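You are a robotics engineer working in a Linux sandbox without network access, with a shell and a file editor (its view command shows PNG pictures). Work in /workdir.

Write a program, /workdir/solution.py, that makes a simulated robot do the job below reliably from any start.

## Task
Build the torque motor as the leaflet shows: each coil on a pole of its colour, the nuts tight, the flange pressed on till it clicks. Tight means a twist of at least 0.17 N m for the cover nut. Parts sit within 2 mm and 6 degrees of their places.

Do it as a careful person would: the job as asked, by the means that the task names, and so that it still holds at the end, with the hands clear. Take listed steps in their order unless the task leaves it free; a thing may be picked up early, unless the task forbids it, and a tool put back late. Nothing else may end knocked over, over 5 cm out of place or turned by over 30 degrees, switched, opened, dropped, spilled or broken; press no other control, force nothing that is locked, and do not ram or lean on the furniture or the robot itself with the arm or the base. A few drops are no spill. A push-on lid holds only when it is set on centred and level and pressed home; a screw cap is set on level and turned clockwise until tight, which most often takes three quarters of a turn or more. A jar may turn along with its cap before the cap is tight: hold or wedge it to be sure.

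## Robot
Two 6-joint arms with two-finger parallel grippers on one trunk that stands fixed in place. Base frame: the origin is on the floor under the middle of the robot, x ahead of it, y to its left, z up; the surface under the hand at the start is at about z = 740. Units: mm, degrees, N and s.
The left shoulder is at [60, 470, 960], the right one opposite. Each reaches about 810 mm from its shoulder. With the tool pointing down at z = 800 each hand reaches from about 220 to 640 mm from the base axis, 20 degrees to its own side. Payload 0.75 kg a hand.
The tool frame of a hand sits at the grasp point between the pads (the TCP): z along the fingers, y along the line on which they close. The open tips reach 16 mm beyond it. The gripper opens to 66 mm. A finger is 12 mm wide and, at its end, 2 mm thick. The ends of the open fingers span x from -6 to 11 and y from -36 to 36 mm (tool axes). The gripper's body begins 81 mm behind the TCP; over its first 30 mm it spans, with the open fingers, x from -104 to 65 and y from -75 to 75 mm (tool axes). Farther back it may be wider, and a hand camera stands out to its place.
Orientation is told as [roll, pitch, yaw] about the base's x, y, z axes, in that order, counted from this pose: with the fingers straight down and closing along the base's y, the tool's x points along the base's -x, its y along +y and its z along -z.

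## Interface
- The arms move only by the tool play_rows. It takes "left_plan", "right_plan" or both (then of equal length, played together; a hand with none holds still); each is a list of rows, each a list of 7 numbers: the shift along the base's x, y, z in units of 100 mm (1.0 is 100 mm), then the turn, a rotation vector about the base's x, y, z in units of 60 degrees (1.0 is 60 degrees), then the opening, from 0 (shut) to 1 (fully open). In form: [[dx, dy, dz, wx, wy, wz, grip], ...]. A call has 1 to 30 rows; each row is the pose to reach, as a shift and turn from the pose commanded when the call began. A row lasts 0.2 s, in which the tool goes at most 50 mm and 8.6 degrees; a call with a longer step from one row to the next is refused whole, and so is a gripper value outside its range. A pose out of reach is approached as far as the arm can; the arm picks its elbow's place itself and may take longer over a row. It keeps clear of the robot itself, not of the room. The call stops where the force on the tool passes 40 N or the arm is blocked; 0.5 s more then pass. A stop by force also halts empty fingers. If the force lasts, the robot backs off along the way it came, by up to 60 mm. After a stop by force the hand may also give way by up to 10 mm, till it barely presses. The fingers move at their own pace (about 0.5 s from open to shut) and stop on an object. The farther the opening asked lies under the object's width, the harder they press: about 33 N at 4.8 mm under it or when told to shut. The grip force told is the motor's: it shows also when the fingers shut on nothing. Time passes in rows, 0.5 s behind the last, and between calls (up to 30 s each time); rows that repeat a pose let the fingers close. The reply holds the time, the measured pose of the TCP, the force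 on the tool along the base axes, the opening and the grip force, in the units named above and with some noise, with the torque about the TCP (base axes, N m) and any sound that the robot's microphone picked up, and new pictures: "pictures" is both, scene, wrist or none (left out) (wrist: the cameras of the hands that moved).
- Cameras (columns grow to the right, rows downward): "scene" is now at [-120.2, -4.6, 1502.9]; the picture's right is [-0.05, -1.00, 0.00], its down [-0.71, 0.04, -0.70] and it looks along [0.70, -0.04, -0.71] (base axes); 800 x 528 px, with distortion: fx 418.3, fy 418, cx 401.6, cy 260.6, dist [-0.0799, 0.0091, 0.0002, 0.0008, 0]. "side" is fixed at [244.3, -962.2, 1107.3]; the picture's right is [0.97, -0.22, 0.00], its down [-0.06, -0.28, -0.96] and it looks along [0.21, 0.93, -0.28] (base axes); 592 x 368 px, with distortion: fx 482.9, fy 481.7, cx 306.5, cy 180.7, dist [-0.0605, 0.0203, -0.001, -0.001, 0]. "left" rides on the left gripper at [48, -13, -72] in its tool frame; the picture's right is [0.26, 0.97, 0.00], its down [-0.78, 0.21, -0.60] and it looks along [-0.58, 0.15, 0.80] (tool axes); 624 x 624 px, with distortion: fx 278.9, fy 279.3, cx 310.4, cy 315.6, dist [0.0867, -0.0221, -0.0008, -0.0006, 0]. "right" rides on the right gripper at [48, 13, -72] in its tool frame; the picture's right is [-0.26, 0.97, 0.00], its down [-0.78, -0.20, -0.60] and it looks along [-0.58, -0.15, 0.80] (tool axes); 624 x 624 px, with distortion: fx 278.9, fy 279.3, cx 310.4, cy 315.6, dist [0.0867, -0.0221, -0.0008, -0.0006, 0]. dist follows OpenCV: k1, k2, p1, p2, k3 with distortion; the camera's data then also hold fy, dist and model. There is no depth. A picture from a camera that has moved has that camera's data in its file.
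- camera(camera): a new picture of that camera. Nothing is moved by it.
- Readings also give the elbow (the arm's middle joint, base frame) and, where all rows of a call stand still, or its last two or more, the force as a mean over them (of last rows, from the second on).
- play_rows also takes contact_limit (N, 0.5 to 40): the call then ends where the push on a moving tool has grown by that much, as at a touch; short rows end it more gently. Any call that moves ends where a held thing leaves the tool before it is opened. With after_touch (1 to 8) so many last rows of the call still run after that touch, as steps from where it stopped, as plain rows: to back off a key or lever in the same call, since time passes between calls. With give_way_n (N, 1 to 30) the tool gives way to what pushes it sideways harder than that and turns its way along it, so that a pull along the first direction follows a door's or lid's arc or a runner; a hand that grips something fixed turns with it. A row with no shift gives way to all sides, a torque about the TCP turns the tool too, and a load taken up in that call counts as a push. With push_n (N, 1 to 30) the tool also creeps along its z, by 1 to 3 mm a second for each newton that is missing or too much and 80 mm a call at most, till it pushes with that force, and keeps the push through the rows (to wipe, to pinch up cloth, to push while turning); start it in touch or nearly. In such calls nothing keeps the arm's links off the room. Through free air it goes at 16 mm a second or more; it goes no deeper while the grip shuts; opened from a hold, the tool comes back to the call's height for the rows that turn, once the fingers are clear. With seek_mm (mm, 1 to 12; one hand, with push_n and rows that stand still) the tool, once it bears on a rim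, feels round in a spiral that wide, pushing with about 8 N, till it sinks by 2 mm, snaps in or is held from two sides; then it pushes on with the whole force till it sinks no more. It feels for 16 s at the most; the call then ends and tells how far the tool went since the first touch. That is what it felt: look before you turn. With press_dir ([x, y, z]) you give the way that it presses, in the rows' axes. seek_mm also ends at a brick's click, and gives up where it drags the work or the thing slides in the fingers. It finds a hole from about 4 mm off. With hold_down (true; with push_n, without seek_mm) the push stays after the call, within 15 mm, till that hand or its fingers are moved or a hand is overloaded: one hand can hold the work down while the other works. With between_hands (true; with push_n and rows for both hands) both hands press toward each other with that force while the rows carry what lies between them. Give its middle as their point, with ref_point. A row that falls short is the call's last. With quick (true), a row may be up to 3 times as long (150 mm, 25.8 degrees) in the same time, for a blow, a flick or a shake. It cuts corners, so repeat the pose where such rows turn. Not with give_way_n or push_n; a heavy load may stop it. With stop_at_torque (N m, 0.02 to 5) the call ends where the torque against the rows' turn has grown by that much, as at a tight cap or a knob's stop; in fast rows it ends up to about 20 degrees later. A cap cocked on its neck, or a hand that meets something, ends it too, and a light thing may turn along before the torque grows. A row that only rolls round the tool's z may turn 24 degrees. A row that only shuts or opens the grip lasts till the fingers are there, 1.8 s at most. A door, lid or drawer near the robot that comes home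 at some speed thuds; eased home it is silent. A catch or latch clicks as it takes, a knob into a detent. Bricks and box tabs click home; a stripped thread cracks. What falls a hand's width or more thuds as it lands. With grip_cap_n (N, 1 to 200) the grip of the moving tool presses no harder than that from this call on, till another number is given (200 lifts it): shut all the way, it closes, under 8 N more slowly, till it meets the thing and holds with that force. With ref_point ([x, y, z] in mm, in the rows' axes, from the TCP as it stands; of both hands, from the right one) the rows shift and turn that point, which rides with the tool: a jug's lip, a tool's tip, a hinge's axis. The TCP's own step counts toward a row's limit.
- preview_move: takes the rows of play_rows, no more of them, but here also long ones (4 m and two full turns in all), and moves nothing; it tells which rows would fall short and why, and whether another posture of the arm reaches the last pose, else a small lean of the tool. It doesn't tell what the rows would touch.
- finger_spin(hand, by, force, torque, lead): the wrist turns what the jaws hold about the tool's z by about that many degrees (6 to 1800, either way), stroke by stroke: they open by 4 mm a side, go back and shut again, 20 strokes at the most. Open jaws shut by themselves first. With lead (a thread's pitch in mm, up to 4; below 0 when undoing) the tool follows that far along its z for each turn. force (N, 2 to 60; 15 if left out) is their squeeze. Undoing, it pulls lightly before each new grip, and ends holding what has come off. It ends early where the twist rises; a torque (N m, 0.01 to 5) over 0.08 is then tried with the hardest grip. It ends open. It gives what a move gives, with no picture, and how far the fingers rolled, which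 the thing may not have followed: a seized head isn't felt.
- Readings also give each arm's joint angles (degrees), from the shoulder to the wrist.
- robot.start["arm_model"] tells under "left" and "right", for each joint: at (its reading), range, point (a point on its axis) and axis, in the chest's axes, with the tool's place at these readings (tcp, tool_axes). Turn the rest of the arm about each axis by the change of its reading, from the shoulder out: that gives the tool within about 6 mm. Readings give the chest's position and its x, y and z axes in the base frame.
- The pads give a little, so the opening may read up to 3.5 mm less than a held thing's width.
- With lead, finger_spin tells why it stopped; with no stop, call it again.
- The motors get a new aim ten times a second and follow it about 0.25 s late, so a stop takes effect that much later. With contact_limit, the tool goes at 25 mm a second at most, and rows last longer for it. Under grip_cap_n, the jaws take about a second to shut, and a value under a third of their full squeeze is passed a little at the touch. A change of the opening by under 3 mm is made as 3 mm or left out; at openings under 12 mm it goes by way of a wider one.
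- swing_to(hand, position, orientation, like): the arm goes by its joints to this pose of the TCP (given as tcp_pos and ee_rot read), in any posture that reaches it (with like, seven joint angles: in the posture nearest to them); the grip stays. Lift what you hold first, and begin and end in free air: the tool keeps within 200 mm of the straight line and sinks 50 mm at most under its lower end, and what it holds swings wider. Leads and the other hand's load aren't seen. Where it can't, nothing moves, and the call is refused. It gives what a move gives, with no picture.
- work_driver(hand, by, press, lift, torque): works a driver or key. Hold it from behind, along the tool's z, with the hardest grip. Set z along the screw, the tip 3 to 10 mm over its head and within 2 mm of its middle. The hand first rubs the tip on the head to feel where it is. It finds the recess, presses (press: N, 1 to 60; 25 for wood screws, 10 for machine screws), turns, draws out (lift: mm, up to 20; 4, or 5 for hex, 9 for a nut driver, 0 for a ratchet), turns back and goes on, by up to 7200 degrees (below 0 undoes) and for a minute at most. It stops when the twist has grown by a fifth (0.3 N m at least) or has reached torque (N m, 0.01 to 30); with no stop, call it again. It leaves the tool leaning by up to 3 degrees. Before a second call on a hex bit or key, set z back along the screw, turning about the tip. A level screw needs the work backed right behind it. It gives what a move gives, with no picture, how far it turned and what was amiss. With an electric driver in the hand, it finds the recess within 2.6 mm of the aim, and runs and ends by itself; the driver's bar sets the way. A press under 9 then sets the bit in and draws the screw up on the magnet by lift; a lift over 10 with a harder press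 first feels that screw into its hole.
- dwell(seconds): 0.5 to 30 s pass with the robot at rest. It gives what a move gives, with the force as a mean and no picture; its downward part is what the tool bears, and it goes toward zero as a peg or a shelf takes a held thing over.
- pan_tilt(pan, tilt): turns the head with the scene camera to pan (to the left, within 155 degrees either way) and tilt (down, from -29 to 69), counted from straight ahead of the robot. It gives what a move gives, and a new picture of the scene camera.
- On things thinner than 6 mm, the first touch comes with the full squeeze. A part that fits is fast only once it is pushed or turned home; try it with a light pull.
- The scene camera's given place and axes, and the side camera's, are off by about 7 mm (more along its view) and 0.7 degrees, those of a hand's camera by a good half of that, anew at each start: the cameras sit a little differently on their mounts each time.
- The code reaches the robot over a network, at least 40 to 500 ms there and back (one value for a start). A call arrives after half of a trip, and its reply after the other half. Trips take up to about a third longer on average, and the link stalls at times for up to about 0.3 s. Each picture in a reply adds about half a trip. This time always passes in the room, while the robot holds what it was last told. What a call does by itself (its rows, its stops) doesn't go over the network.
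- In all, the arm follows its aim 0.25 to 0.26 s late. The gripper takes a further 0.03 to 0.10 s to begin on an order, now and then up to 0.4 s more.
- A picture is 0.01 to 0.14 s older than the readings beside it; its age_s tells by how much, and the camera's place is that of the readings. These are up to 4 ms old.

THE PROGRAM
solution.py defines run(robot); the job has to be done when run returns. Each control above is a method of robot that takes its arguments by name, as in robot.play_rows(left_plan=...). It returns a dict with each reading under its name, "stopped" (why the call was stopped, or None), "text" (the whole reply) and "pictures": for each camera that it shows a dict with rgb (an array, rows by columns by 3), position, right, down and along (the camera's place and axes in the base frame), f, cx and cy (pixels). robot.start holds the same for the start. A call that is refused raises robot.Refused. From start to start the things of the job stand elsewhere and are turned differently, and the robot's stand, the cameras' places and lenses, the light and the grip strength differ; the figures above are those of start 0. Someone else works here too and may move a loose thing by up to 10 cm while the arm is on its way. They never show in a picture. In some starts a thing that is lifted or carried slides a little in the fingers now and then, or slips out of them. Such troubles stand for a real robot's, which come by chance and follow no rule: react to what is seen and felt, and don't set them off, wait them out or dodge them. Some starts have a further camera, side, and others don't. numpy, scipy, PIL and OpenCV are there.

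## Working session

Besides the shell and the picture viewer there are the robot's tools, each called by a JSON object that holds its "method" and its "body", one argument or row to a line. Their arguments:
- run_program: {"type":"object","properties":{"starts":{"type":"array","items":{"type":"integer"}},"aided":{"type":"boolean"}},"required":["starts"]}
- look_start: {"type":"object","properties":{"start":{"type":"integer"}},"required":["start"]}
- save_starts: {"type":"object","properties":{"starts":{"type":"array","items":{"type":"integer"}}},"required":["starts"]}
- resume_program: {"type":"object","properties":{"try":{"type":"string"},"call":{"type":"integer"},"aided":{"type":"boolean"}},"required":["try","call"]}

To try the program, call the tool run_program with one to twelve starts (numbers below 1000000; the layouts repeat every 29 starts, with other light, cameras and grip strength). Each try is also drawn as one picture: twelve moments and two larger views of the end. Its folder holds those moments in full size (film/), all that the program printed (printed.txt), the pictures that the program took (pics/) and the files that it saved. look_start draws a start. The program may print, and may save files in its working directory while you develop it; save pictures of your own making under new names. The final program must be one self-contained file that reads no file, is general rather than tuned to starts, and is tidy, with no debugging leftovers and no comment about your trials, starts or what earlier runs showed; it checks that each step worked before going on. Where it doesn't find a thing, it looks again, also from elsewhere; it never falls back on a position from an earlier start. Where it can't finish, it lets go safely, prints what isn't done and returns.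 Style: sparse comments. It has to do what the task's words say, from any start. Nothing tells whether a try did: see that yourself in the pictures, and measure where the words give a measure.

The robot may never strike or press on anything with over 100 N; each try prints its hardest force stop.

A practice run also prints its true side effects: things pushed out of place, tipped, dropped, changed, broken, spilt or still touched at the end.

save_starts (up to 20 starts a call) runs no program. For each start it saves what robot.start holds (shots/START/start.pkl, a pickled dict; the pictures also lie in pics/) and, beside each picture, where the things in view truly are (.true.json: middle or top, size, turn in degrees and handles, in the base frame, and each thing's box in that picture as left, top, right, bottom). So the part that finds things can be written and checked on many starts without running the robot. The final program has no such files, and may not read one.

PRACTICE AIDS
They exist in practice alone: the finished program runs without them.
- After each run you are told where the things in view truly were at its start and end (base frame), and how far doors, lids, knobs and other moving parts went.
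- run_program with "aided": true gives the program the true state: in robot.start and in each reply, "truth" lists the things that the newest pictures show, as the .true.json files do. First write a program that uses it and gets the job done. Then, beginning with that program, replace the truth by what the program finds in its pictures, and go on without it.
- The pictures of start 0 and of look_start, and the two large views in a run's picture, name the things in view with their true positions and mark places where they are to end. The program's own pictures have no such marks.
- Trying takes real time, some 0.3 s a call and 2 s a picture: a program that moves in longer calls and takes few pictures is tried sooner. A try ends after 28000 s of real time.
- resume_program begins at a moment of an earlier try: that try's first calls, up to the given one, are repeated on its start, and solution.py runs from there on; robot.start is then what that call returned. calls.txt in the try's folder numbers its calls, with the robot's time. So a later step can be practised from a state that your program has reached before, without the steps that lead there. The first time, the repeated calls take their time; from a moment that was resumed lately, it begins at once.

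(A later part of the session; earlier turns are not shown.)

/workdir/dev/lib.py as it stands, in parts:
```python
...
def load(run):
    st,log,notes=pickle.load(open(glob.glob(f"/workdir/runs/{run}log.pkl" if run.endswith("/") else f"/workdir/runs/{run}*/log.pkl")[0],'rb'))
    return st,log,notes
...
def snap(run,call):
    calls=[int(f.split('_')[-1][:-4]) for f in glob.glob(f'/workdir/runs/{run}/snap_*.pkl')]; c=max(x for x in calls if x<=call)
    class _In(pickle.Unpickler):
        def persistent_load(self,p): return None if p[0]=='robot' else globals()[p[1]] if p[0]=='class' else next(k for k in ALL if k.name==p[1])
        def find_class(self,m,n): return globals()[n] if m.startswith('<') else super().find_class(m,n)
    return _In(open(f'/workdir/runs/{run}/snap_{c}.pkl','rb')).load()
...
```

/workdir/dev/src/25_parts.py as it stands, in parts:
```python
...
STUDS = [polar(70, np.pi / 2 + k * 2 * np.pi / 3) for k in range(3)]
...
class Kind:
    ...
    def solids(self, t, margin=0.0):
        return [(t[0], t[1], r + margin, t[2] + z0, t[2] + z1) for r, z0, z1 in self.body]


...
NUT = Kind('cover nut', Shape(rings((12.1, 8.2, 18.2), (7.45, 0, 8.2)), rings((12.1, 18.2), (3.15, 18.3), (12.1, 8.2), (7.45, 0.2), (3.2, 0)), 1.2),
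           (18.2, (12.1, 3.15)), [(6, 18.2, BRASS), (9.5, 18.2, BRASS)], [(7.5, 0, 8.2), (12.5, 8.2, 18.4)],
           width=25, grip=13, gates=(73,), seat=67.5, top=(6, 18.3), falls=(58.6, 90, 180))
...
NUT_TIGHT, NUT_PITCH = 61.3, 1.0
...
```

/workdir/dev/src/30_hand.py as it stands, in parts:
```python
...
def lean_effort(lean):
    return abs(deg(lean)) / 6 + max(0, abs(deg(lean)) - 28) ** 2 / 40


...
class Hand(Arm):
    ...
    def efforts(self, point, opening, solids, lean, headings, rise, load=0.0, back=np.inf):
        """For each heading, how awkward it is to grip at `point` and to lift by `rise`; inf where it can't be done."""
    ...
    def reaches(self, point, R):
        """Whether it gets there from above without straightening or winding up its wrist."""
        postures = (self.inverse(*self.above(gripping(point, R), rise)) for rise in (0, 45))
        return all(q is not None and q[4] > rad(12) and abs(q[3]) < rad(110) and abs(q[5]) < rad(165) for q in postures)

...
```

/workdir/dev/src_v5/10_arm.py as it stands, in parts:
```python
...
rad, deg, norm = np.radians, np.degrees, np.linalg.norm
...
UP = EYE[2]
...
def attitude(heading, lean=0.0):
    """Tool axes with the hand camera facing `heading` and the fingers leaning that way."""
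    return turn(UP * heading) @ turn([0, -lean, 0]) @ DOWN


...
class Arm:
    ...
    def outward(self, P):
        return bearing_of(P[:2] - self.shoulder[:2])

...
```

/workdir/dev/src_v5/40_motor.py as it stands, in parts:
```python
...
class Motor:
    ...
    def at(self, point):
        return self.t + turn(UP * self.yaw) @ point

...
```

```bash
cd /workdir; cat dev/calls.py; python dev/calls.py 027_start80/ right 374 452 | cut -c1-220
```

```text
exec(open('/workdir/dev/lib.py').read())
st,log,notes=load(sys.argv[1]); side=sys.argv[2]; base=int(sys.argv[5]) if len(sys.argv)>5 else 0
np.set_printoptions(precision=1)
for i in range(int(sys.argv[3])-1-base,int(sys.argv[4])-base):
    name,kw,r,arms=log[i]; rows=kw.get(side+'_plan'); q=deg(arms[side=='right'][0])
    print(i+1+base,name[:5],(len(rows),np.array(rows[-1][:3])*100,round(rows[-1][6],2)) if rows else '','P',np.array(r[side+'_tcp_pos']),'F',np.array(r[side+'_force']).round().astype(int),'q',q,r[side+'_opening'],'STOP' if r.get('stopped') else '',r.get('heard',''))
374 play_ (1, array([0., 0., 0.]), 0.0) P [612.1 -75.3 854.8] F [-17 -14   0] q [34.6 51.1 56.2  5.6 35.4 -8.6] 41.6  
375 play_ (2, array([  3.2,   2.3, -11.9]), 0.0) P [613.8 -73.3 841.7] F [-23 -16   0] q [34.6 52.6 56.1  6.1 33.6 -9. ] 41.6  
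376 play_ (1, array([0., 0., 0.]), 0.0) P [614.  -73.1 841.9] F [-22 -15   0] q [34.6 52.6 56.   6.1 33.6 -9. ] 41.6  
377 play_ (2, array([ 0.2,  0.3, -4.4]), 0.0) P [614.7 -72.9 838.2] F [-21 -14   1] q [34.6 53.  55.9  6.1 33.2 -9. ] 41.6  
378 play_ (1, array([-0.8, -0.6, -4.1]), 0.0) P [616.2 -72.  838.7] F [-4 -1  2] q [34.6 53.1 56.   6.3 32.4 -9.2] 41.6  
379 play_ (1, array([-0.9, -0.4, -1.4]), 0.0) P [615.6 -71.1 836.8] F [-8 -5  0] q [ 34.6  53.3  55.9   6.7  32.3 -10. ] 41.6  
380 play_ (1, array([ 0.1, -0.4, -0.5]), 0.0) P [614.5 -71.9 834.9] F [-17 -12  -2] q [34.6 53.4 55.9  6.6 32.7 -9.6] 41.6  
381 play_ (1, array([0.7, 0.3, 0.5]), 0.0) P [614.9 -72.5 834.5] F [-9 -6  0] q [34.6 53.4 55.9  6.3 32.7 -9.6] 41.6  
382 play_ (1, array([-0.2,  0.3, -0. ]), 0.0) P [615.1 -72.7 834.4] F [-10  -7  -1] q [34.6 53.4 55.9  6.1 32.7 -9.4] 41.6  
383 play_ (1, array([-0. ,  0.1, -0. ]), 0.0) P [615.1 -72.6 834.3] F [-9 -7  0] q [34.7 53.5 55.9  6.1 32.7 -9.3] 41.6  
384 play_ (1, array([ 1.4,  1.1, 15.7]), 0.0) P [614.5 -72.5 833.9] F [-15 -11  -5] q [34.6 53.5 55.8  6.4 32.9 -9.4] 41.6  
385 play_ (1, array([0.5, 0.2, 0.4]), 0.0) P [614.7 -72.4 834.2] F [-13  -9  -5] q [34.6 53.5 55.8  6.4 32.9 -9.4] 41.6  
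386 play_ (1, array([ -3.2,  -2.5, -22.9]), 0.0) P [613.6 -72.3 829.1] F [-12  -8   0] q [34.7 54.  55.8  6.5 32.9 -9.5] 41.6  
387 play_ (1, array([-0.7,  0.4, -3. ]), 0.0) P [612.9 -72.  826.7] F [-11  -8   1] q [34.7 54.2 55.7  6.9 32.9 -9.7] 41.6  
388 play_ (1, array([ 2.6,  0.9, -0.1]), 0.0) P [614.3 -71.3 824.1] F [-19 -14   1] q [34.7 54.6 55.6  7.  32.2 -9.8] 41.6  
389 play_ (1, array([ 2.2,  1.3, 15.9]), 0.0) P [614.7 -71.2 823.7] F [-8 -4 -6] q [34.6 54.6 55.7  7.  32.  -9.9] 41.6  
390 play_ (1, array([-0.2, -0.2, -0.9]), 0.0) P [614.9 -71.2 824. ] F [-10  -6  -5] q [34.6 54.6 55.6  7.  32.  -9.9] 41.6  
391 play_ (1, array([-0.4, -0.3, -0.3]), 0.0) P [614.9 -71.2 824.1] F [ 8  6 -4] q [ 34.6  54.6  55.6   7.   32.  -10. ] 41.6  
392 play_ (1, array([ 0. , -0.1,  0.1]), 0.0) P [614.9 -71.3 824.1] F [ 8  6 -6] q [ 34.6  54.6  55.6   7.   32.  -10. ] 41.6  
393 play_ (1, array([0.5, 0.2, 0.5]), 0.0) P [614.9 -71.4 824.1] F [ 7  6 -5] q [ 34.6  54.6  55.7   7.   32.  -10. ] 41.6  
394 play_ (1, array([-0. , -0.1, -0. ]), 0.0) P [615.3 -71.8 824.1] F [-2 -2 -5] q [ 34.6  54.6  55.6   7.   32.  -10.1] 41.6  
395 play_ (1, array([ -3. ,  -1.9, -22.2]), 0.0) P [615.7 -72.3 823.8] F [6 4 2] q [ 34.5  54.6  55.7   7.2  31.8 -10.5] 41.6  
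396 play_ (1, array([-0. , -0.8, -3. ]), 0.0) P [615.4 -72.8 820.9] F [5 3 2] q [ 34.5  54.7  56.1   7.3  31.2 -10.5] 41.6  
397 play_ (3, array([ 1.4,  2. , 37.6]), 0.0) P [613.9 -73.  819.1] F [7 4 0] q [ 34.5  54.7  56.4   7.4  31.3 -10.7] 41.6 STOP 
398 swing  P [613.9 -72.9 818.9] F [-5 -2 -6] q [ 34.5  54.7  56.4   7.6  31.3 -10.8] 41.6  
399 play_ (2, array([ 0.7,  0.8, 19.9]), 0.0) P [613.6 -73.2 819.3] F [ 22  15 -14] q [ 34.5  54.7  56.4   7.5  31.4 -10.8] 41.6  
400 play_ (2, array([-0.1, -0.1,  0.7]), 0.0) P [613.6 -73.2 819.7] F [ 26  17 -14] q [ 34.5  54.6  56.5   7.3  31.4 -10.7] 41.6  
401 play_ (2, array([0. , 0. , 0.7]), 0.0) P [613.5 -73.1 819.9] F [ 24  16 -15] q [ 34.6  54.6  56.5   7.2  31.4 -10.7] 41.6  
402 play_ (2, array([-0.1,  0.1,  0.3]), 0.0) P [613.2 -73.2 820.5] F [ 21  15 -14] q [ 34.6  54.5  56.6   7.2  31.4 -10.7] 41.6  
403 play_ (1, array([-0. ,  0. ,  0.5]), 0.0) P [613.  -73.3 820.7] F [ 20  15 -14] q [ 34.6  54.4  56.6   7.2  31.5 -10.7] 41.6  
404 play_ (1, array([-0. , -0. ,  0.2]), 0.0) P [612.9 -73.4 820.9] F [ 20  14 -13] q [ 34.6  54.4  56.6   7.2  31.6 -10.7] 41.6  
405 play_ (1, array([0.5, 0.2, 0.6]), 0.0) P [612.8 -73.6 821.3] F [ -1  -1 -12] q [ 34.6  54.4  56.5   7.1  31.9 -10.6] 41.6  
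406 play_ (1, array([-0.1, -0.2,  0.3]), 0.0) P [612.9 -74.  821.7] F [  6   4 -11] q [ 34.6  54.3  56.5   6.9  32.  -10. ] 41.6  
407 play_ (1, array([ -4.4,  -3.4, -36.1]), 0.0) P [613.4 -74.3 821.8] F [-20 -13   0] q [ 34.4  54.4  56.3   7.5  32.1 -10.6] 41.6  
408 play_ (2, array([-2.4,  4.3, -0.3]), 0.0) P [612.8 -73.3 821.3] F [-10  -9   1] q [34.6 54.5 56.3  7.  32.1 -9.9] 41.6  
409 play_ (2, array([ 5.6, -6.9, -0.5]), 0.0) P [614.1 -74.3 821.5] F [-16  -9   0] q [ 34.3  54.5  56.1   7.9  32.2 -11. ] 41.6  
410 play_ (2, array([-4.8,  7.5,  0.2]), 0.0) P [612.7 -72.7 821.3] F [-7 -7  1] q [34.6 54.5 56.2  6.9 32.1 -9.7] 41.6  
411 play_ (2, array([ 5.6, -7. , -0.2]), 0.0) P [615.1 -74.5 821.5] F [-8 -5  1] q [ 34.3  54.6  56.2   7.7  31.8 -10.8] 41.6  
412 play_ (2, array([-4.8,  7.5,  0.2]), 0.0) P [613.  -71.2 821.5] F [-15 -11   1] q [34.8 54.6 56.1  6.8 31.8 -9.5] 41.6  
413 play_ (2, array([ 5.6, -7. ,  0.1]), 0.0) P [615.5 -74.4 821.5] F [-14  -8   2] q [ 34.3  54.6  56.1   7.6  31.7 -10.7] 41.6  
414 play_ (2, array([-4.9,  7.5, -0. ]), 0.0) P [613.2 -70.8 821.6] F [-8 -6  1] q [34.8 54.6 56.1  6.8 31.6 -9.4] 41.6  
415 play_ (2, array([ 5.6, -7. ,  0.2]), 0.0) P [616.5 -73.8 822. ] F [-4 -2  1] q [ 34.3  54.7  56.    7.6  31.4 -10.6] 41.6  
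416 play_ (2, array([-4.9,  7.6,  0.4]), 0.0) P [614.2 -68.9 822.9] F [6 2 1] q [34.9 54.6 56.1  7.  30.8 -9.5] 41.6  
417 play_ (2, array([ 5.6, -7. ,  1.1]), 0.0) P [618.5 -73.6 823.1] F [2 2 0] q [ 34.2  54.7  56.1   8.2  30.6 -11.2] 41.6  
418 play_ (2, array([-2.7,  5. , 35.1]), 0.0) P [613.9 -73.8 821.1] F [ 10   7 -13] q [ 34.4  54.6  56.1   7.7  32.1 -11.4] 41.6  
419 play_ (2, array([-0.3, -1.4, -1.9]), 0.0) P [613.2 -73.7 821.2] F [6 3 0] q [ 34.4  54.5  56.4   8.   31.9 -11.9] 41.6 STOP 
420 swing  P [613.2 -73.6 821. ] F [ 9  6 -7] q [ 34.4  54.5  56.4   8.1  31.9 -12. ] 41.6  
421 play_ (1, array([ 1.7,  1.9, 18.3]), 0.0) P [612.7 -73.2 821. ] F [ 13   9 -14] q [ 34.4  54.5  56.4   8.4  32.  -12.2] 41.6  
422 play_ (1, array([ 0.1, -0.3,  0.2]), 0.0) P [612.7 -73.2 821.4] F [ 13   9 -14] q [ 34.4  54.4  56.4   8.4  32.  -12.2] 41.6  
423 play_ (1, array([-0. , -0. ,  0.4]), 0.0) P [612.8 -73.  821.7] F [ 12   8 -14] q [ 34.4  54.4  56.4   8.4  32.  -12.2] 41.6  
424 play_ (1, array([0.1, 0. , 0.2]), 0.0) P [612.9 -73.  822.1] F [ 13   9 -14] q [ 34.4  54.4  56.4   8.4  32.  -12.2] 41.6  
425 play_ (1, array([0.1, 0. , 0.1]), 0.0) P [613.  -73.1 822.5] F [ 12   9 -12] q [ 34.4  54.3  56.3   8.4  32.  -12.2] 41.6  
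426 play_ (1, array([ -4.6,  -2.8, -36.2]), 0.0) P [612.5 -72.6 822.8] F [-11  -9   0] q [ 34.4  54.3  56.2   8.7  32.3 -12.3] 41.6  
427 play_ (1, array([-3.1,  3.2, -2.7]), 0.0) P [610.8 -70.7 822.9] F [-9 -5  1] q [ 34.7  54.3  56.3   8.3  32.3 -12.1] 41.6  
428 play_ (2, array([ 5.7, -6.8,  0.5]), 0.0) P [614.4 -75.5 822.7] F [-14  -7   0] q [ 34.   54.4  56.2   9.3  32.3 -13.4] 41.6  
429 play_ (2, array([-4.8,  7.5, -0.2]), 0.0) P [611.8 -72.3 822.1] F [-13 -10   0] q [ 34.5  54.4  56.3   8.6  32.3 -12.2] 41.6  
430 play_ (2, array([ 5.6, -7. , -0.6]), 0.0) P [615.2 -74.8 822.9] F [-2  0  1] q [ 34.   54.4  56.3   9.5  31.9 -13.6] 41.6  
431 play_ (2, array([-4.9,  7.6,  0.9]), 0.0) P [611.9 -70.6 822.6] F [-7 -4  0] q [ 34.6  54.4  56.3   8.7  31.9 -12.3] 41.6  
432 play_ (2, array([ 5.6, -7. , -0.2]), 0.0) P [615.8 -74.6 823.2] F [-6 -4  1] q [ 33.9  54.5  56.2   9.8  31.7 -13.9] 41.6  
433 play_ (2, array([-4.9,  7.6,  0.6]), 0.0) P [612.  -69.5 822.5] F [-10  -8   1] q [ 34.6  54.5  56.3   8.8  31.6 -12.5] 41.6  
434 play_ (2, array([ 5.6, -7. , -0.6]), 0.0) P [616.8 -74.9 822.6] F [-8 -5  2] q [ 33.8  54.6  56.2  10.2  31.4 -14.3] 41.6  
435 play_ (2, array([-4.8,  7.6,  0.1]), 0.0) P [613.6 -70.6 821.4] F [-18 -13   1] q [ 34.4  54.7  56.2   9.1  31.3 -12.9] 41.6  
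436 play_ (2, array([ 5.6, -7. , -1.1]), 0.0) P [616.9 -72.9 822.2] F [-10  -6   2] q [ 34.   54.7  56.2  10.   30.9 -14.1] 41.6  
437 play_ (7, array([-0.9,  5.9, 58.9]), 0.0) P [612.3 -74.1 821.8] F [ 16  10 -21] q [34.7 54.5 55.9  6.2 32.9 -9.2] 41.6  
438 play_ (1, array([0., 0., 0.]), 0.0) P [611.6 -74.4 822.4] F [ 16  10 -20] q [34.7 54.4 55.8  6.2 33.5 -9.1] 41.6  
439 play_ (2, array([ 2.3, -0.4, -5.9]), 0.0) P [614.1 -73.1 827.2] F [  7   5 -14] q [34.7 54.4 55.   5.8 33.8 -9.1] 41.6  
440 play_ (2, array([-0.9, -0.2, -1.8]), 0.0) P [614.4 -73.4 828.2] F [ 11   7 -13] q [34.7 54.3 55.   5.7 33.8 -8.5] 41.6  
441 play_ (2, array([0.1, 0.1, 0.8]), 0.0) P [614.2 -72.8 828.8] F [  8   5 -14] q [34.7 54.3 55.   6.  33.8 -8.7] 41.6  
442 play_ (2, array([ 0.1, -0.1,  0.4]), 0.0) P [614.9 -73.5 829.7] F [ 21  13 -14] q [34.7 54.2 55.   5.5 33.8 -8.7] 41.6  
443 play_ (1, array([-0. ,  0.2,  0.6]), 0.0) P [614.7 -73.  830.2] F [ 15  10 -13] q [34.7 54.2 54.9  5.8 33.8 -8.7] 41.6  
444 play_ (1, array([0. , 0.1, 0.3]), 0.0) P [615.1 -72.8 830.9] F [ 12   9 -14] q [34.7 54.1 54.9  5.8 33.8 -8.7] 41.6  
445 play_ (1, array([0. , 0.1, 0.3]), 0.0) P [615.2 -72.7 831.4] F [ 14   9 -14] q [34.7 54.1 54.9  5.8 33.8 -8.7] 41.6  
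446 play_ (1, array([-0.4, -0.2, -0.1]), 0.0) P [615.3 -72.7 831.8] F [ 14   9 -14] q [34.7 54.1 54.9  5.8 33.8 -8.7] 41.6  
447 play_ (1, array([-0. ,  0. ,  0.2]), 0.0) P [615.4 -72.6 832.3] F [ 14  10 -14] q [34.7 54.  54.9  5.8 33.8 -8.7] 41.6  
448 play_ (1, array([ -3.5,  -3.1, -37.3]), 0.0) P [615.4 -72.1 833.1] F [8 6 0] q [34.7 54.  54.9  5.8 33.7 -8.7] 41.6  
449 play_ (1, array([-0.5,  0.2, -3. ]), 0.0) P [615.9 -71.8 833.4] F [5 3 0] q [34.7 54.  54.9  5.8 33.4 -8.8] 41.6  
450 play_ (2, array([ 1.4,  0.9, 37.7]), 0.0) P [615.  -72.1 832.4] F [ 26  18 -13] q [34.6 54.  55.   6.6 33.7 -9.2] 41.6  
451 play_ (2, array([-0.1, -0.2, -0. ]), 0.0) P [614.4 -72.3 832.4] F [ 28  19 -12] q [ 34.5  53.9  55.1   6.9  33.8 -10.1] 41.6  
452 play_ (2, array([-0.1, -0.1,  0.3]), 0.0) P [613.5 -72.8 831.5] F [ 29  19 -14] q [ 34.5  53.9  55.3   6.9  33.9 -10.1] 41.6  
```

```bash
cd /workdir; cat > /tmp/a.py <<'E'
exec(open('/workdir/dev/lib.py').read())
st,log,notes=load('027_start80/')
for i in list(range(330,460,4)):
    q,off,sag=log[i][3][1]; print(i+1,deg(sag))
E
python /tmp/a.py; cat dev/ins_stats.py; python dev/ins_stats.py 027
```

```text
331 [ 0.04 -0.02 -0.27 -0.2   0.18  0.1 ]
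335 [ 0.04 -0.02 -0.27 -0.2   0.18  0.1 ]
339 [ 0.04 -0.02 -0.27 -0.2   0.18  0.1 ]
343 [ 0.04 -0.02 -0.27 -0.2   0.18  0.1 ]
347 [ 0.02 -0.02 -0.22 -0.16  0.1   0.04]
351 [ 0.02 -0.02 -0.22 -0.16  0.1   0.04]
355 [ 0.02 -0.02 -0.22 -0.16  0.1   0.04]
359 [ 0.02 -0.02 -0.22 -0.16  0.1   0.04]
363 [ 0.02  0.03 -0.25 -0.18  0.14  0.04]
367 [ 0.02  0.08 -0.25 -0.18  0.12  0.06]
371 [ 0.02  0.08 -0.22 -0.21  0.17  0.13]
375 [ 0.02  0.04 -0.1  -0.15  0.1   0.06]
379 [ 0.01 -0.1  -0.02 -0.17  0.07  0.1 ]
383 [ 0.02 -0.16 -0.02 -0.2   0.08  0.07]
387 [ 0.02 -0.16 -0.03 -0.25  0.13  0.12]
391 [ 0.01 -0.15 -0.04 -0.1   0.15  0.01]
395 [ 0.01 -0.16 -0.04  0.01  0.13 -0.09]
399 [ 0.01 -0.16 -0.04  0.01  0.13 -0.09]
403 [ 0.01  0.06 -0.03 -0.   -0.05 -0.06]
407 [ 0.01  0.14 -0.03 -0.03 -0.06 -0.01]
411 [ 0.01  0.14 -0.03 -0.03 -0.06 -0.01]
415 [ 0.01  0.14 -0.03 -0.03 -0.06 -0.01]
419 [ 0.    0.19 -0.04 -0.02 -0.1  -0.03]
423 [ 0.    0.24 -0.03  0.02 -0.09 -0.06]
427 [-0.    0.29 -0.04  0.06 -0.09 -0.11]
431 [-0.    0.29 -0.04  0.06 -0.09 -0.11]
435 [-0.    0.29 -0.04  0.06 -0.09 -0.11]
439 [-0.    0.29 -0.04  0.06 -0.09 -0.11]
443 [ 0.    0.48 -0.06 -0.05 -0.02 -0.01]
447 [ 0.    0.56 -0.06 -0.14  0.02  0.06]
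451 [-0.01  0.63 -0.15 -0.11  0.04  0.  ]
455 [-0.01  0.77 -0.27 -0.01  0.05 -0.07]
459 [-0.01  0.8  -0.27 -0.1   0.06  0.02]
import re,glob,sys
for f in sorted(glob.glob(f'runs/{sys.argv[1]}*/out.txt')):
    out=[]; cur=None
    for l in open(f):
        m=re.search(r'plan (\w+) (\w+) (\w)\w+ lean (\d+)',l)
        if m: plan=f'{m[2][:3]}{m[3].upper()}{m[4]}'
        if '=====' in l: n=0
        if re.search(r'\] +press [\d.]+ \[',l): n+=1
        m=re.search(r'enter [\d.]+ \[(.*)\] (\w+)',l)
        if m:
            v=[float(x) for x in m[1].split()]; out.append(f'{plan}:{n}'+('' if m[2]=='True' else 'X')+f'({v[0]:.1f},{v[1]:.1f})'); n=0
        m=re.search(r'sink \[(.*)\] (\w+)',l)
        if m and (n or m[2]!='True'): out[-1]+=f's{n}'+('' if m[2]=='True' else 'X'); n=0
        if 'STOPPED' in l: out.append('!')
    print(f.split('/')[1][4:],*out)
start67 coiR8:2(0.6,0.2) coiR22:9(0.2,0.6) coiR16:2(-0.1,-0.2) coiR22:2(0.2,0.4) coiR8:11(1.1,0.3) ! coiR28:19(0.2,-0.2) beaR16:8(0.1,0.2) rotR28:2(-1.3,-0.4) rotR28:2(0.4,0.2) covR22:2(0.4,-0.9) covR22:2(0.1,-1.2) nutR34:1(-0.6,-0.7) ! ! ! nutR16:2(-0.7,-0.7) nutR34:2(-1.1,-0.8) ! ! ! flaR16:2(-0.2,0.1)
start69 coiR16:2(0.3,0.1) coiL40:2(0.5,0.3) coiR28:7(-0.8,-0.6) coiR34:10(0.7,0.2) coiR16:2(0.0,0.1) coiL40:2(0.2,0.0) ! ! ! beaL34:10(0.3,-0.6) rotR34:2(-0.8,0.7) rotR34:21(0.5,0.5) covR28:1(-0.5,-0.2) covR28:6(-0.8,0.0) ! nutR40:9(-0.7,-0.7) ! ! ! ! nutL22:2(0.2,0.4) ! ! nutR8:1(-0.7,0.4) ! ! ! flaL40:19(0.2,-0.0)
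start72 coiL28:2(0.4,0.2) coiL28:2(0.4,-0.1) coiL16:7(-0.4,0.4) coiL34:7(0.3,-0.2) coiL16:1(0.3,0.3) coiL34:2(0.4,0.1) beaL28:9(0.4,-0.4) rotR34:2(-0.2,-1.3) rotR34:9(-0.0,-0.2) covR34:1(-0.3,-0.7) covR34:11(-0.4,-0.5) nutR28:7(0.7,-0.8) ! ! ! nutL22:10(0.8,0.1) ! ! ! nutL22:2(0.0,0.3) ! ! ! flaL28:1(-0.3,0.2)
start73 coiR22:8(-0.2,0.5) coiR40:7(0.3,-0.1) coiR22:6(-0.2,-0.2) coiL40:1(0.1,-0.1) coiL34:2(0.0,0.0) coiR34:10(0.9,0.3) beaR28:2(0.2,0.6) rotR34:2(-0.7,-1.3) rotR34:2(0.3,0.3) covR34:2(0.8,1.4) covR34:1(-0.1,-0.0) nutL45:6(-0.4,0.0)
start74 coiL16:6(0.1,0.2) coiR28:1(0.3,0.4) coiL16:1(-0.0,0.4) coiR0:2(0.2,-0.3) coiL22:8(0.5,0.3) coiR28:1(0.5,-0.0) beaR0:2(-0.1,0.3) rotR0:1(0.1,-1.4) rotR0:7(0.8,-0.4) covR0:2(0.4,0.9) covR0:1(0.4,-0.5) nutR22:11(-0.2,0.1) ! ! ! nutL16:5(-1.0,-0.1) ! ! ! nutR0:1(-0.0,-0.2) ! ! ! ! flaL28:21(1.2,0.8)
start77 coiR0:2(0.1,-0.1) coiR34:1(-0.3,-0.8) coiR16:2(-0.0,-0.2) coiR16:8(-0.1,-0.1) coiR0:8(0.0,-0.2) coiR0:2(0.1,0.3) ! beaR0:2(0.3,0.4) rotR0:2(-0.2,-0.3) rotR0:2(-0.1,-0.3) covR0:1(-1.1,-0.0) covR0:1(-0.3,-0.6) nutR8:2(-0.0,-0.1) ! ! ! ! nutR16:2(-0.7,-0.7) ! ! ! nutR22:1(-0.5,-0.4) ! ! flaR0:2(0.0,0.5)
start79 coiL22:2(-0.1,0.2) coiL34:10(-0.0,-0.8) coiL8:2(0.1,-0.0) coiL28:8(0.4,0.2) coiL16:2(0.4,-0.1) coiL28:2(0.5,-0.2) beaL22:11(0.5,-0.4) rotL34:2(-0.3,0.2) rotL34:2(0.6,-0.1) covR40:2(-0.0,-0.1) covR40:2(-1.0,-0.6) nutL34:8(-0.1,0.7) ! ! ! nutL28:1(0.3,1.0) ! ! ! nutL0:1(0.1,1.0) ! ! ! flaL22:2(-0.1,0.5)
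start80 coiR28:2(0.1,0.1) coiR45:1(0.4,-0.1) coiR28:1(-0.2,-0.5) coiR45:2(-0.3,-0.2) ! coiR34:2(0.3,0.2) coiR34:2(0.1,0.1) ! beaR34:21(0.6,0.5) rotR40:2(-1.9,0.4) ! ! rotR40:24X(2.8,-0.8) ! ! ! rotR40:24X(3.9,-1.4) ! rotR40:24X(3.5,-1.5) ! !
start83 coiL28:2(0.2,0.3) coiL50:10(0.9,0.1) ! coiR22:2(0.3,-0.2) coiL34:2(-0.0,-0.0) coiL28:2(0.1,-0.1) ! coiR34:2(0.0,-0.6) ! beaL34:22(1.1,-0.8) rotR40:2(0.4,0.3) ! ! ! rotR40:10(-0.4,0.5) ! covR40:2(-0.4,-0.3) covR40:1(-0.3,-0.3) nutR40:2(0.0,0.3) ! ! ! nutL28:9(-0.5,-0.2) ! ! ! nutL28:1(-0.4,0.7) ! ! ! ! flaL40:9(-0.2,-0.3)
start86 coiL16:9(0.1,0.4) coiR8:10(1.0,0.2) coiL8:2(0.1,-0.6) coiL28:2(0.2,0.1) coiL8:6(0.2,0.4) coiL22:2(0.0,-0.4) beaL16:2(0.1,-0.2) rotR34:2(0.7,0.0) rotR34:2(-0.2,-0.0) covR16:2(-1.3,-0.6) covR16:2(-0.8,-0.1) nutL28:2(-0.3,1.2) ! ! ! nutR0:1(-0.8,0.1) ! ! nutL0:1(0.1,0.4) ! ! ! flaL16:2(-0.4,1.1)
start87 coiR0:2(0.2,-0.4) coiL28:2(0.1,-0.5) coiL22:8(0.2,0.2) coiR0:2(-0.0,-0.6) coiR16:2(0.3,-0.1) coiL34:2(0.2,0.1) beaR0:1(0.3,-0.3) rotR8:1(-1.8,-0.7) rotR8:20(0.6,-0.5) covR0:2(-0.9,-0.3) covR0:2(0.4,0.4) nutR22:1(-0.1,0.2) ! ! ! nutL16:8(-0.1,0.6) ! ! ! nutR22:2(-0.1,-0.4) ! ! ! flaR0:2(0.8,0.1)
start89 coiL0:2(0.2,0.4) coiL16:1(0.7,0.6) coiL0:1(0.2,0.2) coiL28:8(0.9,-0.0) coiL0:9(-0.3,-0.1) coiL8:8(0.3,0.1) beaL16:9(0.1,-0.6) rotL28:1(-0.0,0.8) rotL28:8(0.7,0.5) covL16:6(0.9,1.9) covL16:2(0.5,0.7) nutL16:2(0.1,0.4) ! ! ! nutL8:1(-0.1,1.1) ! ! ! nutL0:1(0.2,0.8) flaL0:2(-0.4,0.7)
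```

```bash
cd /workdir; for s in 69 73 83 72; do echo "--- $s"; awk '/===== magnet/{f=1} /===== motor cover/{f=0} f' runs/027_start$s/out.txt | cut -c1-150 | grep -v -E "confirm|locate|sight" | head -42; done
```

```text
--- 69
[294 464s] ===== magnet rotor
[294 464s]   plan magnet rotor right lean 34 take 70 give 40 cost 37.7 [ 395.87 -325.06] seat [0. 0. 0.] cpu 0.1
[298 475s]   plan magnet rotor right lean 34 take 70 give 40 cost 36.7 [ 392.74 -323.37] seat [0. 0. 0.] cpu 0.1
[301 483s]   settle 0.8 0 [-0.64 -1.03 -0.17] [-0.2   0.3  -0.07]
[304 486s]   settle 0.9 2 [ 0.86 -0.01 -0.12] [-0.06 -0.19 -0.05]
[308 495s]   held magnet rotor t [543.95 -31.72 830.84] tilt [ 0.09 -0.11] yaw -30.0 sup 0.71/252 
[310 498s]   held magnet rotor t [545.22 -31.87 814.02] tilt [-0.08  0.06] yaw -30.0 sup 0.72/252 
[312 500s]   settle 0.9 2 [-0.49  0.04 -0.13] [-0.07  0.47 -0.13]
[312 500s]     hover 65.5 [ 0.17  0.38 67.87] 
[313 501s]     press 6.4 [-0.24  0.68 63.65] 
[314 502s]     press 5.1 [-0.82  0.74 61.09] 
[314 502s]     enter 65.5 [-0.82  0.74 61.09] True
[321 508s]   settle 0.7 7 [0.41 0.21 0.53] [ 0.23 -0.11  0.12]
[321 508s]     hover 55.5 [ 1.05  0.   58.53] 
[322 509s]     press 7.0 [ 0.01 -0.19 56.41] 
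[323 510s]     press 7.9 [-0.55 -0.17 54.5 ] 
[326 513s]   settle 0.9 3 [ 0.1  -0.1  -1.32] [-0.08  0.16  0.58]
[326 513s]     hover 55.5 [-1.53 -0.32 56.67] 
[327 514s]     press 4.2 [-1.82 -0.52 55.9 ] 
[328 515s]     press 4 [-1.84 -0.53 55.89] 
[329 516s]     press 4 [-0.9  -1.21 55.15] 
[330 517s]     press 4 [-0.95  0.82 55.27] 
[331 518s]     press 4 [-0.76 -0.87 54.95] 
[332 519s]     press 4 [ 0.05  1.08 54.6 ] 
[333 520s]     press 4 [ 1.22 -1.45 55.01] 
[334 521s]     press 4 [ 0.9   1.49 54.74] 
[335 522s]     press 4 [ 1.64 -1.05 54.85] 
[336 523s]     press 4 [ 1.41  0.86 54.58] 
[337 524s]     press 4 [ 1.7  -0.3  53.95] 
[337 524s]     feel 55.5 [ 1.7  -0.3  53.95] 
[344 531s]   settle 0.7 7 [0.2  0.19 0.05] [ 0.41 -0.36  1.69]
[344 531s]     hover 55.5 [-1.29 -0.15 58.04] 
[345 532s]     press 5.5 [-1.2  -0.16 58.05] 
[346 533s]     press 7 [-2.02  2.19 56.22] 
[347 534s]     press 7 [-1.47 -0.68 55.69] 
[348 535s]     press 7 [-1.41  0.03 55.53] 
[349 536s]     press 7 [-0.56 -1.46 55.43] 
[350 538s]     press 7 [ 0.25  1.88 55.22] 
[351 539s]     press 7 [ 1.11 -0.99 54.5 ] 
[352 540s]     press 7 [ 0.49  0.5  51.98] 
[352 540s]     feel 55.5 [ 0.49  0.5  51.98] 
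[352 540s]     enter 55.5 [ 0.49  0.5  51.98] True
--- 73
[315 454s] ===== magnet rotor
[315 454s]   plan magnet rotor right lean 34 take 80 give 40 cost 49.2 [ 409.94 -267.87] seat [0. 0. 0.] cpu 0.1
[317 459s]   plan magnet rotor right lean 34 take 80 give 40 cost 49.2 [ 410.38 -266.14] seat [0. 0. 0.] cpu 0.1
[321 468s]   settle 0.8 1 [-0.76 -0.98 -1.37] [-0.06  0.4   0.07]
[322 470s]   settle 0.6 0 [ 0.15 -0.41  0.72] [ 0.04 -0.08  0.35]
[326 478s]   held magnet rotor t [584.3  -53.03 828.97] tilt [-0.15  0.47] yaw -40.1 sup 0.71/251 
[328 480s]   held magnet rotor t [585.65 -52.37 815.58] tilt [-0.04  0.28] yaw -40.2 sup 0.72/251 
[333 485s]   settle 0.4 4 [-0.03  0.1   0.52] [ 0.28 -0.2  -0.01]
[333 485s]     hover 65.5 [ 0.04  0.58 68.52] 
[334 486s]     press 7.0 [-0.27 -0.56 63.63] 
[335 486s]     press 5.1 [-0.68 -1.3  59.97] 
[335 486s]     enter 65.5 [-0.68 -1.3  59.97] True
[337 488s]   settle 0.5 2 [0.01 0.26 0.19] [-0.09  0.14  0.2 ]
[337 488s]     hover 55.5 [-0.02  0.77 58.19] 
[338 489s]     press 6.7 [-0.11  0.22 53.19] 
[339 490s]     press 4.7 [ 0.27  0.26 50.61] 
[339 490s]     enter 55.5 [ 0.27  0.26 50.61] True
[340 491s]     sink [ 0.63  1.41 44.2 ] 
[340 491s]     run [ 0.63  1.41 44.2 ] True
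[344 495s] measured magnet rotor 44.0 [0.36 1.05 0.01] tilt 0.4 sup 0.80/271
--- 83
[319 535s] ===== magnet rotor
[319 535s]   plan magnet rotor right lean 40 take -10 give 40 cost 65.6 [ 442.67 -263.86] seat [0. 0. 0.] cpu 0.1
[323 545s]   plan magnet rotor right lean 40 take -10 give 40 cost 64.6 [ 440.84 -262.88] seat [0. 0. 0.] cpu 0.1
[326 554s]   settle 0.2 0 [-0.07 -0.01 -0.97] [-0.35 -0.   -0.07]
[328 556s]   settle 0.8 1 [ 0.73  0.34 -0.32] [ 0.02  0.09 -0.6 ]
[332 564s]   held magnet rotor t [573.08  -2.25 829.62] tilt [-0.65  0.32] yaw 50.2 sup 0.66/250 
[334 567s]   held magnet rotor t [574.6   -0.3  816.06] tilt [-0.32  0.05] yaw 50.4 sup 0.64/250 
[337 570s]   settle 0.7 2 [-0.09  0.35  1.11] [ 0.19  0.04 -0.24]
[337 570s]     hover 65.5 [ 0.16  0.75 69.11] 
[338 571s]     press 7.6 [-0.21 -0.16 63.36] 
[339 572s]     press 4.9 [ 0.36  0.27 62.75] 
[339 572s]     enter 65.5 [ 0.36  0.27 62.75] True
[342 574s]   settle 0.6 3 [-0.46 -0.16 -0.97] [-0.2   0.29 -0.13]
[342 574s]     hover 55.5 [-0.08  0.22 57.03] 
[343 575s]     press 5.5 [-0.09 -0.53 54.8 ] 
[344 576s]     press 6.3 [ 0.31 -0.11 54.43] 
[345 578s] STOPPED stopped in row 3 (right hand): the force on the tool passed its limit at 40 N (the readings are from after the stop); the commande
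[347 580s] STOPPED stopped in row 3 (right hand): the force on the tool passed its limit at 40 N (the readings are from after the stop); the commande
[349 582s] STOPPED stopped in row 2 (right hand): the force on the tool passed its limit at 40 N (the readings are from after the stop); the commande
[355 588s]   settle 0.8 11 [-0.19 -0.57 -1.26] [-0.3  -0.03 -0.65]
[355 588s]     hover 55.5 [-1.05 -1.88 56.74] 
[356 589s]     press 4.2 [-0.95 -1.86 56.26] 
[357 590s]     press 4 [-2.53 -0.08 56.37] 
[358 591s]     press 4 [-0.79 -1.35 55.75] 
[359 592s]     press 4 [-1.47 -0.49 55.96] 
[360 594s]     press 4 [-0.22 -1.22 55.36] 
[361 595s]     press 4 [-1.2   0.33 55.18] 
[362 596s]     press 4 [ 0.69 -0.58 55.02] 
[363 597s]     press 4 [-0.37  0.46 52.4 ] 
[363 597s]     feel 55.5 [-0.37  0.46 52.4 ] 
[363 597s]     enter 55.5 [-0.37  0.46 52.4 ] True
[366 600s]     press 4 [ 0.32  0.93 46.5 ] 
[367 600s]     press 6 [ 0.1   1.06 44.61] 
[367 600s]     sink [ 0.1   1.06 44.61] 
[367 600s]     run [ 0.1   1.06 44.61] True
[371 605s] measured magnet rotor 44.0 [0.3  1.02 0.15] tilt 0.3 sup 0.76/253
--- 72
[245 430s] ===== magnet rotor
[245 430s]   plan magnet rotor right lean 34 take 90 give 50 cost 53.2 [ 304.24 -263.12] seat [0. 0. 0.] cpu 0.1
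[248 440s]   plan magnet rotor right lean 34 take 90 give 50 cost 52.2 [ 305.66 -260.78] seat [0. 0. 0.] cpu 0.1
[251 449s]   settle 0.8 0 [-1.2  -0.21 -0.74] [0.08 0.41 0.01]
[253 452s]   settle 0.5 1 [-0.15  0.27  0.6 ] [-0.03 -0.11  0.23]
[257 461s]   held magnet rotor t [535.51  12.11 830.34] tilt [ 0.06 -0.07] yaw -39.9 sup 0.69/250 
[259 464s]   held magnet rotor t [535.98  13.02 813.23] tilt [0.05 0.04] yaw -40.1 sup 0.68/250 
[262 468s]   settle 0.6 3 [ 0.18 -0.2   0.45] [-0.16  0.04 -0.74]
[262 468s]     hover 65.5 [ 0.47  0.36 68.45] 
[263 469s]     press 6.9 [-0.26 -0.38 63.4 ] 
[264 470s]     press 4.9 [-0.25 -1.26 59.89] 
[264 470s]     enter 65.5 [-0.25 -1.26 59.89] True
[265 471s]   settle 0.8 1 [-0.07  0.38 -0.09] [ 0.03 -0.08 -0.61]
[265 471s]     hover 55.5 [ 0.08  0.87 57.91] 
[266 472s]     press 6.4 [-0.05 -0.14 53.23] 
[267 473s]     press 4.7 [ 0.01 -0.02 53.11] 
[272 479s]   settle 0.9 5 [ 0.17 -0.45 -1.35] [-0.31 -0.11 -0.49]
[272 479s]     hover 55.5 [-0.39 -1.79 56.65] 
[273 480s]     press 4.2 [-1.22 -1.76 55.31] 
[274 482s]     press 4 [-1.1  -1.51 55.07] 
[275 483s]     press 4 [-0.39 -1.83 55.2 ] 
[276 484s]     press 4 [-1.94 -0.61 55.24] 
[277 485s]     press 4 [ 0.11 -0.52 53.64] 
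[278 487s]     press 4 [-0.54  0.1  53.11] 
[279 488s]     press 4 [-0.01 -0.25 51.31] 
[279 488s]     feel 55.5 [-0.01 -0.25 51.31] 
[279 488s]     enter 55.5 [-0.01 -0.25 51.31] True
[281 490s]     press 4 [-0.45  0.   44.85] 
[281 490s]     sink [-0.45  0.   44.85] 
[281 490s]     run [-0.45  0.   44.85] True
[285 496s] measured magnet rotor 44.0 [0.11 0.94 0.01] tilt 0.4 sup 0.79/267
```

```bash
cd /workdir; ls runs/027_start73/*.pkl | tail -3; cat > /tmp/a.py <<'E'
exec(open('/workdir/dev/lib.py').read())
w=snap('027_start73',400)
print(w.motor.t,deg(w.motor.yaw),[deg(h.offsets) for h in w.hands])
for seat in STUDS:
  point=w.motor.at(seat+UP*(NUT_TIGHT+NUT.grip)); print(point)
  if point[0]<620: continue
  for hand in w.hands:
    for lean in rad([45,48,50,53,56]):
        hs=hand.outward(point)+rad(np.arange(40,-41,-4))
        c=hand.efforts(point,NUT.width+10,w.motor.solids(),lean,hs,8)-lean_effort(lean)
        print(hand.side,round(deg(lean)),c.round(0),''.join('.x'[not hand.reaches(point,attitude(h,lean))] for h in hs))
E
python /tmp/a.py;  awk '/===== cover nut/{f=1} f' runs/027_start73/out.txt | cut -c1-150 | head -30
```

```text
runs/027_start73/snap_37.pkl
runs/027_start73/snap_371.pkl
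runs/027_start73/snap_75.pkl
[587.31 -51.86 740.  ] -39.517461027700534 [array([ 0.91, -0.5 ,  0.78, -1.28, -2.63, -1.55]), array([-1.46, -0.1 , -0.1 ,  3.3 ,  0.5 ,  5.05])]
[631.85   2.14 814.3 ]
left 45 [inf inf inf inf inf inf inf 29. 25. 22. 21. 22. 25. 29. inf inf inf inf inf inf inf] .....................
left 48 [inf inf inf inf inf inf 23. 18. 15. 14. 14. 14. 15. 18. 23. inf inf inf inf inf inf] .....................
left 50 [inf inf inf inf inf 25. 17. 14. 14. 14. 14. 14. 14. 14. 17. 25. inf inf inf inf inf] xxxxx...........xxxxx
left 53 [inf inf inf inf 26. 17. 14. 14. 15. 15. 15. 15. 15. 14. 14. 17. 26. inf inf inf inf] xxxx.............xxxx
left 56 [inf inf inf inf 21. 13. 14. 14. 15. 15. 15. 15. 15. 14. 14. 13. 20. inf inf inf inf] xxx...............xxx
right 45 [inf inf inf inf inf inf inf inf 29. 26. 25. 26. 29. inf inf inf inf inf inf inf inf] .....................
right 48 [inf inf inf inf inf inf 28. 22. 18. 16. 16. 16. 18. 22. 28. inf inf inf inf inf inf] .....................
right 50 [inf inf inf inf inf 29. 21. 16. 15. 15. 15. 15. 15. 16. 21. 29. inf inf inf inf inf] ...xx...........xxxxx
right 53 [inf inf inf inf inf 24. 18. 18. 19. 19. 19. 19. 19. 18. 16. 26. inf inf inf inf inf] xxxx.............xxxx
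right 56 [inf inf inf inf inf inf inf inf inf inf inf inf inf 36. 27. 50. inf inf inf inf inf] xxxx.....xxx.....xxxx
[518.28 -40.29 814.3 ]
[ 611.81 -117.44  814.3 ]
[371 530s] ===== cover nut
[371 530s]   plan cover nut left lean 45 take -60 give -40 cost 58.1 [635.88 116.5 ] seat [ 0. 70.  0.] cpu 0.3
[374 539s]   confirm cover nut left True [635.88 116.5 ] [ 1.37 -0.96]
[374 539s]   plan cover nut left lean 45 take -60 give -40 cost 57.2 [637.25 115.54] seat [ 0. 70.  0.] cpu 0.2
[376 545s]   locate cover nut t [637.69 116.98 741.6 ] tilt [-0.69 -0.58] yaw 0.0 sup 0.89/141 
[377 546s]   settle 0.4 0 [-0.43 -0.36  0.02] [ 0.02  0.2  -0.34]
[378 548s]   settle 0.3 0 [-0.03  0.11  0.36] [-0.12  0.12  0.01]
[382 554s]   held cover nut t [632.72   1.16 844.39] tilt [-0.46 -1.38] yaw 20.7 sup 0.82/96 
[382 554s]   sight motor stator t [587.43 -51.76 740.34] tilt [0.07 0.15] yaw -39.5 sup 0.61/194 
[384 556s]   held cover nut t [632.91   1.36 825.76] tilt [-0.67 -1.46] yaw 20.7 sup 0.83/96 
[384 556s]   sight motor stator t [587.8  -51.86 740.25] tilt [0.01 0.04] yaw -39.6 sup 0.52/191 
[387 559s]   settle 1.0 2 [ 0.48 -0.17  1.44] [-0.15 -0.29  0.26]
[387 559s]     hover 73 [ 0.95  0.18 76.94] 
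[388 560s]     press 7.9 [-0.09 -0.17 72.05] 
[389 561s]     press 6.1 [-0.   -0.43 72.05] 
[390 562s]   settle 0.7 1 [-0.34 -0.04 -0.06] [0.06 0.22 0.53]
[390 562s]     hover 73 [-1.93 -0.26 75.44] 
[391 563s]     press 5.4 [-1.5  -0.15 72.52] 
[392 564s]     press 4 [-0.54  0.08 71.76] 
[393 565s]     press 4 [-0.6  -1.17 70.98] 
[394 566s]     press 4 [-0.39  0.03 70.44] 
[394 566s]     feel 73 [-0.39  0.03 70.44] 
[394 566s]     enter 73 [-0.39  0.03 70.44] True
[395 567s]     press 4 [-0.36  0.08 70.06] 
[396 568s]     press 6 [-0.32 -0.56 67.7 ] 
[396 568s]     sink [-0.32 -0.56 67.7 ] 
[397 568s]   held cover nut t [631.98   1.68 807.77] tilt [-0.93 -0.85] yaw 20.3 sup 0.80/96 
[397 568s]     run [-0.09 -0.6  67.54] True
[401 572s]   sight motor stator t [587.47 -52.12 740.16] tilt [0.05 0.17] yaw -39.5 sup 0.66/154 
[401 572s] measured cover nut 67.5 [ 0.39 -0.65  0.  ] tilt 1.1 sup 0.80/138
```

```bash
cd /workdir; for x in "77 344" "77 551" "83 216" "83 380" "86 586"; do set -- $x; echo "--- $x"; grep -B4 -A14 "^\[$2 .*left the tool" runs/027_start$1/out.txt | grep -v -E "settle|sight|find" | cut -c1-150; done
```

```text
--- 77 344
[336 535s]   plan ball bearing right lean 0 take 60 give 40 cost 5.1 [321.56 -56.47] seat [0. 0. 0.] cpu 0.2
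[338 539s]   locate ball bearing t [321.27 -56.62 738.42] tilt [ 0.53 -0.23] yaw -30.3 sup 0.87/186 
[344 547s] STOPPED stopped in row 5 (right hand): the held thing left the tool; the commanded pose is now the measured one
[350 554s]   map + [('ball bearing', 300, -74)] - []
[360 577s]   plan ball bearing right lean 0 take 60 give 20 cost 5.4 [300.07 -73.55] seat [0. 0. 0.] cpu 0.3
[362 581s]   confirm ball bearing right True [300.07 -73.55] [0.56 0.19]
[362 581s]   plan ball bearing right lean 0 take 60 give 20 cost 5.4 [300.63 -73.36] seat [0. 0. 0.] cpu 0.3
[364 585s]   locate ball bearing t [300.49 -73.58 738.44] tilt [ 0.53 -0.33] yaw -0.0 sup 0.84/186 
[370 594s]   held ball bearing t [ 466.27 -153.07  831.57] tilt [ 0.44 -0.36] yaw -39.8 sup 0.91/151 
--- 77 551
[544 917s]   plan cover nut right lean 16 take 60 give 40 cost 11.3 [353.17  68.94] seat [-60.62 -35.     0.  ] cpu 0.3
[546 921s]   locate cover nut t [352.35  67.91 740.37] tilt [ 0.04 -0.11] yaw -0.0 sup 0.77/122 
[551 928s] STOPPED stopped in row 3 (right hand): the held thing left the tool; the commanded pose is now the measured one
[559 942s]   map + [('cover nut', 348, 76)] - []
[570 968s]   plan cover nut right lean 16 take 80 give 40 cost 12.0 [348.21  75.69] seat [-60.62 -35.     0.  ] cpu 0.4
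[572 974s]   fallen cover nut [350.25  81.11] -123 58.6 merit 0.67 
[572 974s]   confirm cover nut right True [348.21  75.69] [-1.24  0.47]
[572 974s]   plan cover nut right lean 16 take 80 give 40 cost 12.0 [346.97  76.15] seat [-60.62 -35.     0.  ] cpu 0.3
[574 978s]   locate cover nut t [346.42  75.46 740.68] tilt [0.18 0.02] yaw -0.0 sup 0.78/122 
[585 992s]   held cover nut t [ 393.73 -162.86  836.86] tilt [-0.14 -0.62] yaw -40.4 sup 0.79/84 
--- 83 216
[208 360s]   plan blue coil right lean 34 take 80 give 30 cost 22.8 [386.25  95.14] seat [ 23.   -39.84   0.  ] cpu 0.1
[210 365s]   locate blue coil t [386.57  95.54 740.27] tilt [ 0.06 -0.13] yaw -0.0 sup 0.79/226 
[216 373s] STOPPED stopped in row 7 (right hand): the held thing left the tool; the commanded pose is now the measured one
[224 389s]   map + [('blue coil', 355, 96)] - []
[235 422s]   plan blue coil right lean 34 take 40 give 50 cost 23.5 [355.48  96.23] seat [ 23.   -39.84   0.  ] cpu 0.1
[237 427s]   confirm blue coil right True [355.48  96.23] [ 0.4 -0.4]
[237 427s]   plan blue coil right lean 34 take 40 give 50 cost 23.5 [355.88  95.83] seat [ 23.   -39.84   0.  ] cpu 0.1
[239 432s]   locate blue coil t [356.85  96.13 740.02] tilt [ 0.38 -0.14] yaw -0.0 sup 0.77/222 
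[245 442s]   held blue coil t [590.24 -42.4  830.84] tilt [ 0.41 -0.01] yaw 10.4 sup 0.73/156 
--- 83 380
[375 617s]   cover yaw None
[375 617s]   locate motor cover t [ 670.09 -249.27  740.19] tilt [-0.16  0.08] yaw 57.7 sup 0.91/233 
[380 624s] STOPPED stopped in row 3 (right hand): the held thing left the tool; the commanded pose is now the measured one
[386 633s]   map + [('motor cover', 670, -248)] - []
[396 659s]   plan motor cover right lean 40 take 50 give 39 cost 39.2 [ 670.31 -248.5 ] seat [0. 0. 0.] cpu 0.1
[398 664s]   cover yaw 57.2
[398 664s]   confirm motor cover right True [ 670.31 -248.5 ] [0.13 0.35]
[398 664s]   plan motor cover right lean 40 take -10 give 42 cost 45.0 [ 670.44 -248.15] seat [0. 0. 0.] cpu 0.1
[400 669s]   cover yaw None
[400 669s]   locate motor cover t [ 670.61 -248.28  740.14] tilt [-0.11  0.09] yaw 57.2 sup 0.88/232 
--- 86 586
[578 1047s]   plan cover nut left lean 0 take -20 give -50 cost 5.1 [410.59 324.53] seat [ 0. 70.  0.] cpu 0.2
[580 1051s]   locate cover nut t [409.27 324.36 740.17] tilt [-0.38  0.03] yaw -0.0 sup 0.82/120 
[586 1059s] STOPPED stopped in row 3 (left hand): the held thing left the tool; the commanded pose is now the measured one
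[592 1066s]   fallen cover nut [415.37 350.84] 76 90 merit 0.75 
[600 1084s]   plan cover nut left lean 40(-40, 50) take 76 give 20 cost 38.8 [415.37 350.84] SPOT [286.06  42.65 740.  ] cpu 1.0
[602 1090s]   fallen cover nut [413.87 350.73] 77 90 merit 0.85 
[602 1090s]   confirm cover nut left True [415.37 350.84] [-1.49 -0.12]
[602 1090s]   plan cover nut left lean 40(-40, 50) take 77 give 20 cost 38.8 [413.87 350.73] SPOT [286.06  42.65 740.  ] cpu 1.1
[604 1098s]   locate cover nut t [413.03 337.61 753.95] tilt [-87.36  20.23] yaw 77.0 sup 0.59/153 
[612 1114s]   held cover nut t [284.95  44.09 755.25] tilt [0.34 0.54] yaw 21.0 sup 0.60/98 
[613 1115s] REPLY {'left hand out of reach, approached as far as the arm can': "row 2 (row 2: the arm would meet the robot's body; short by 3.0 mm and
```

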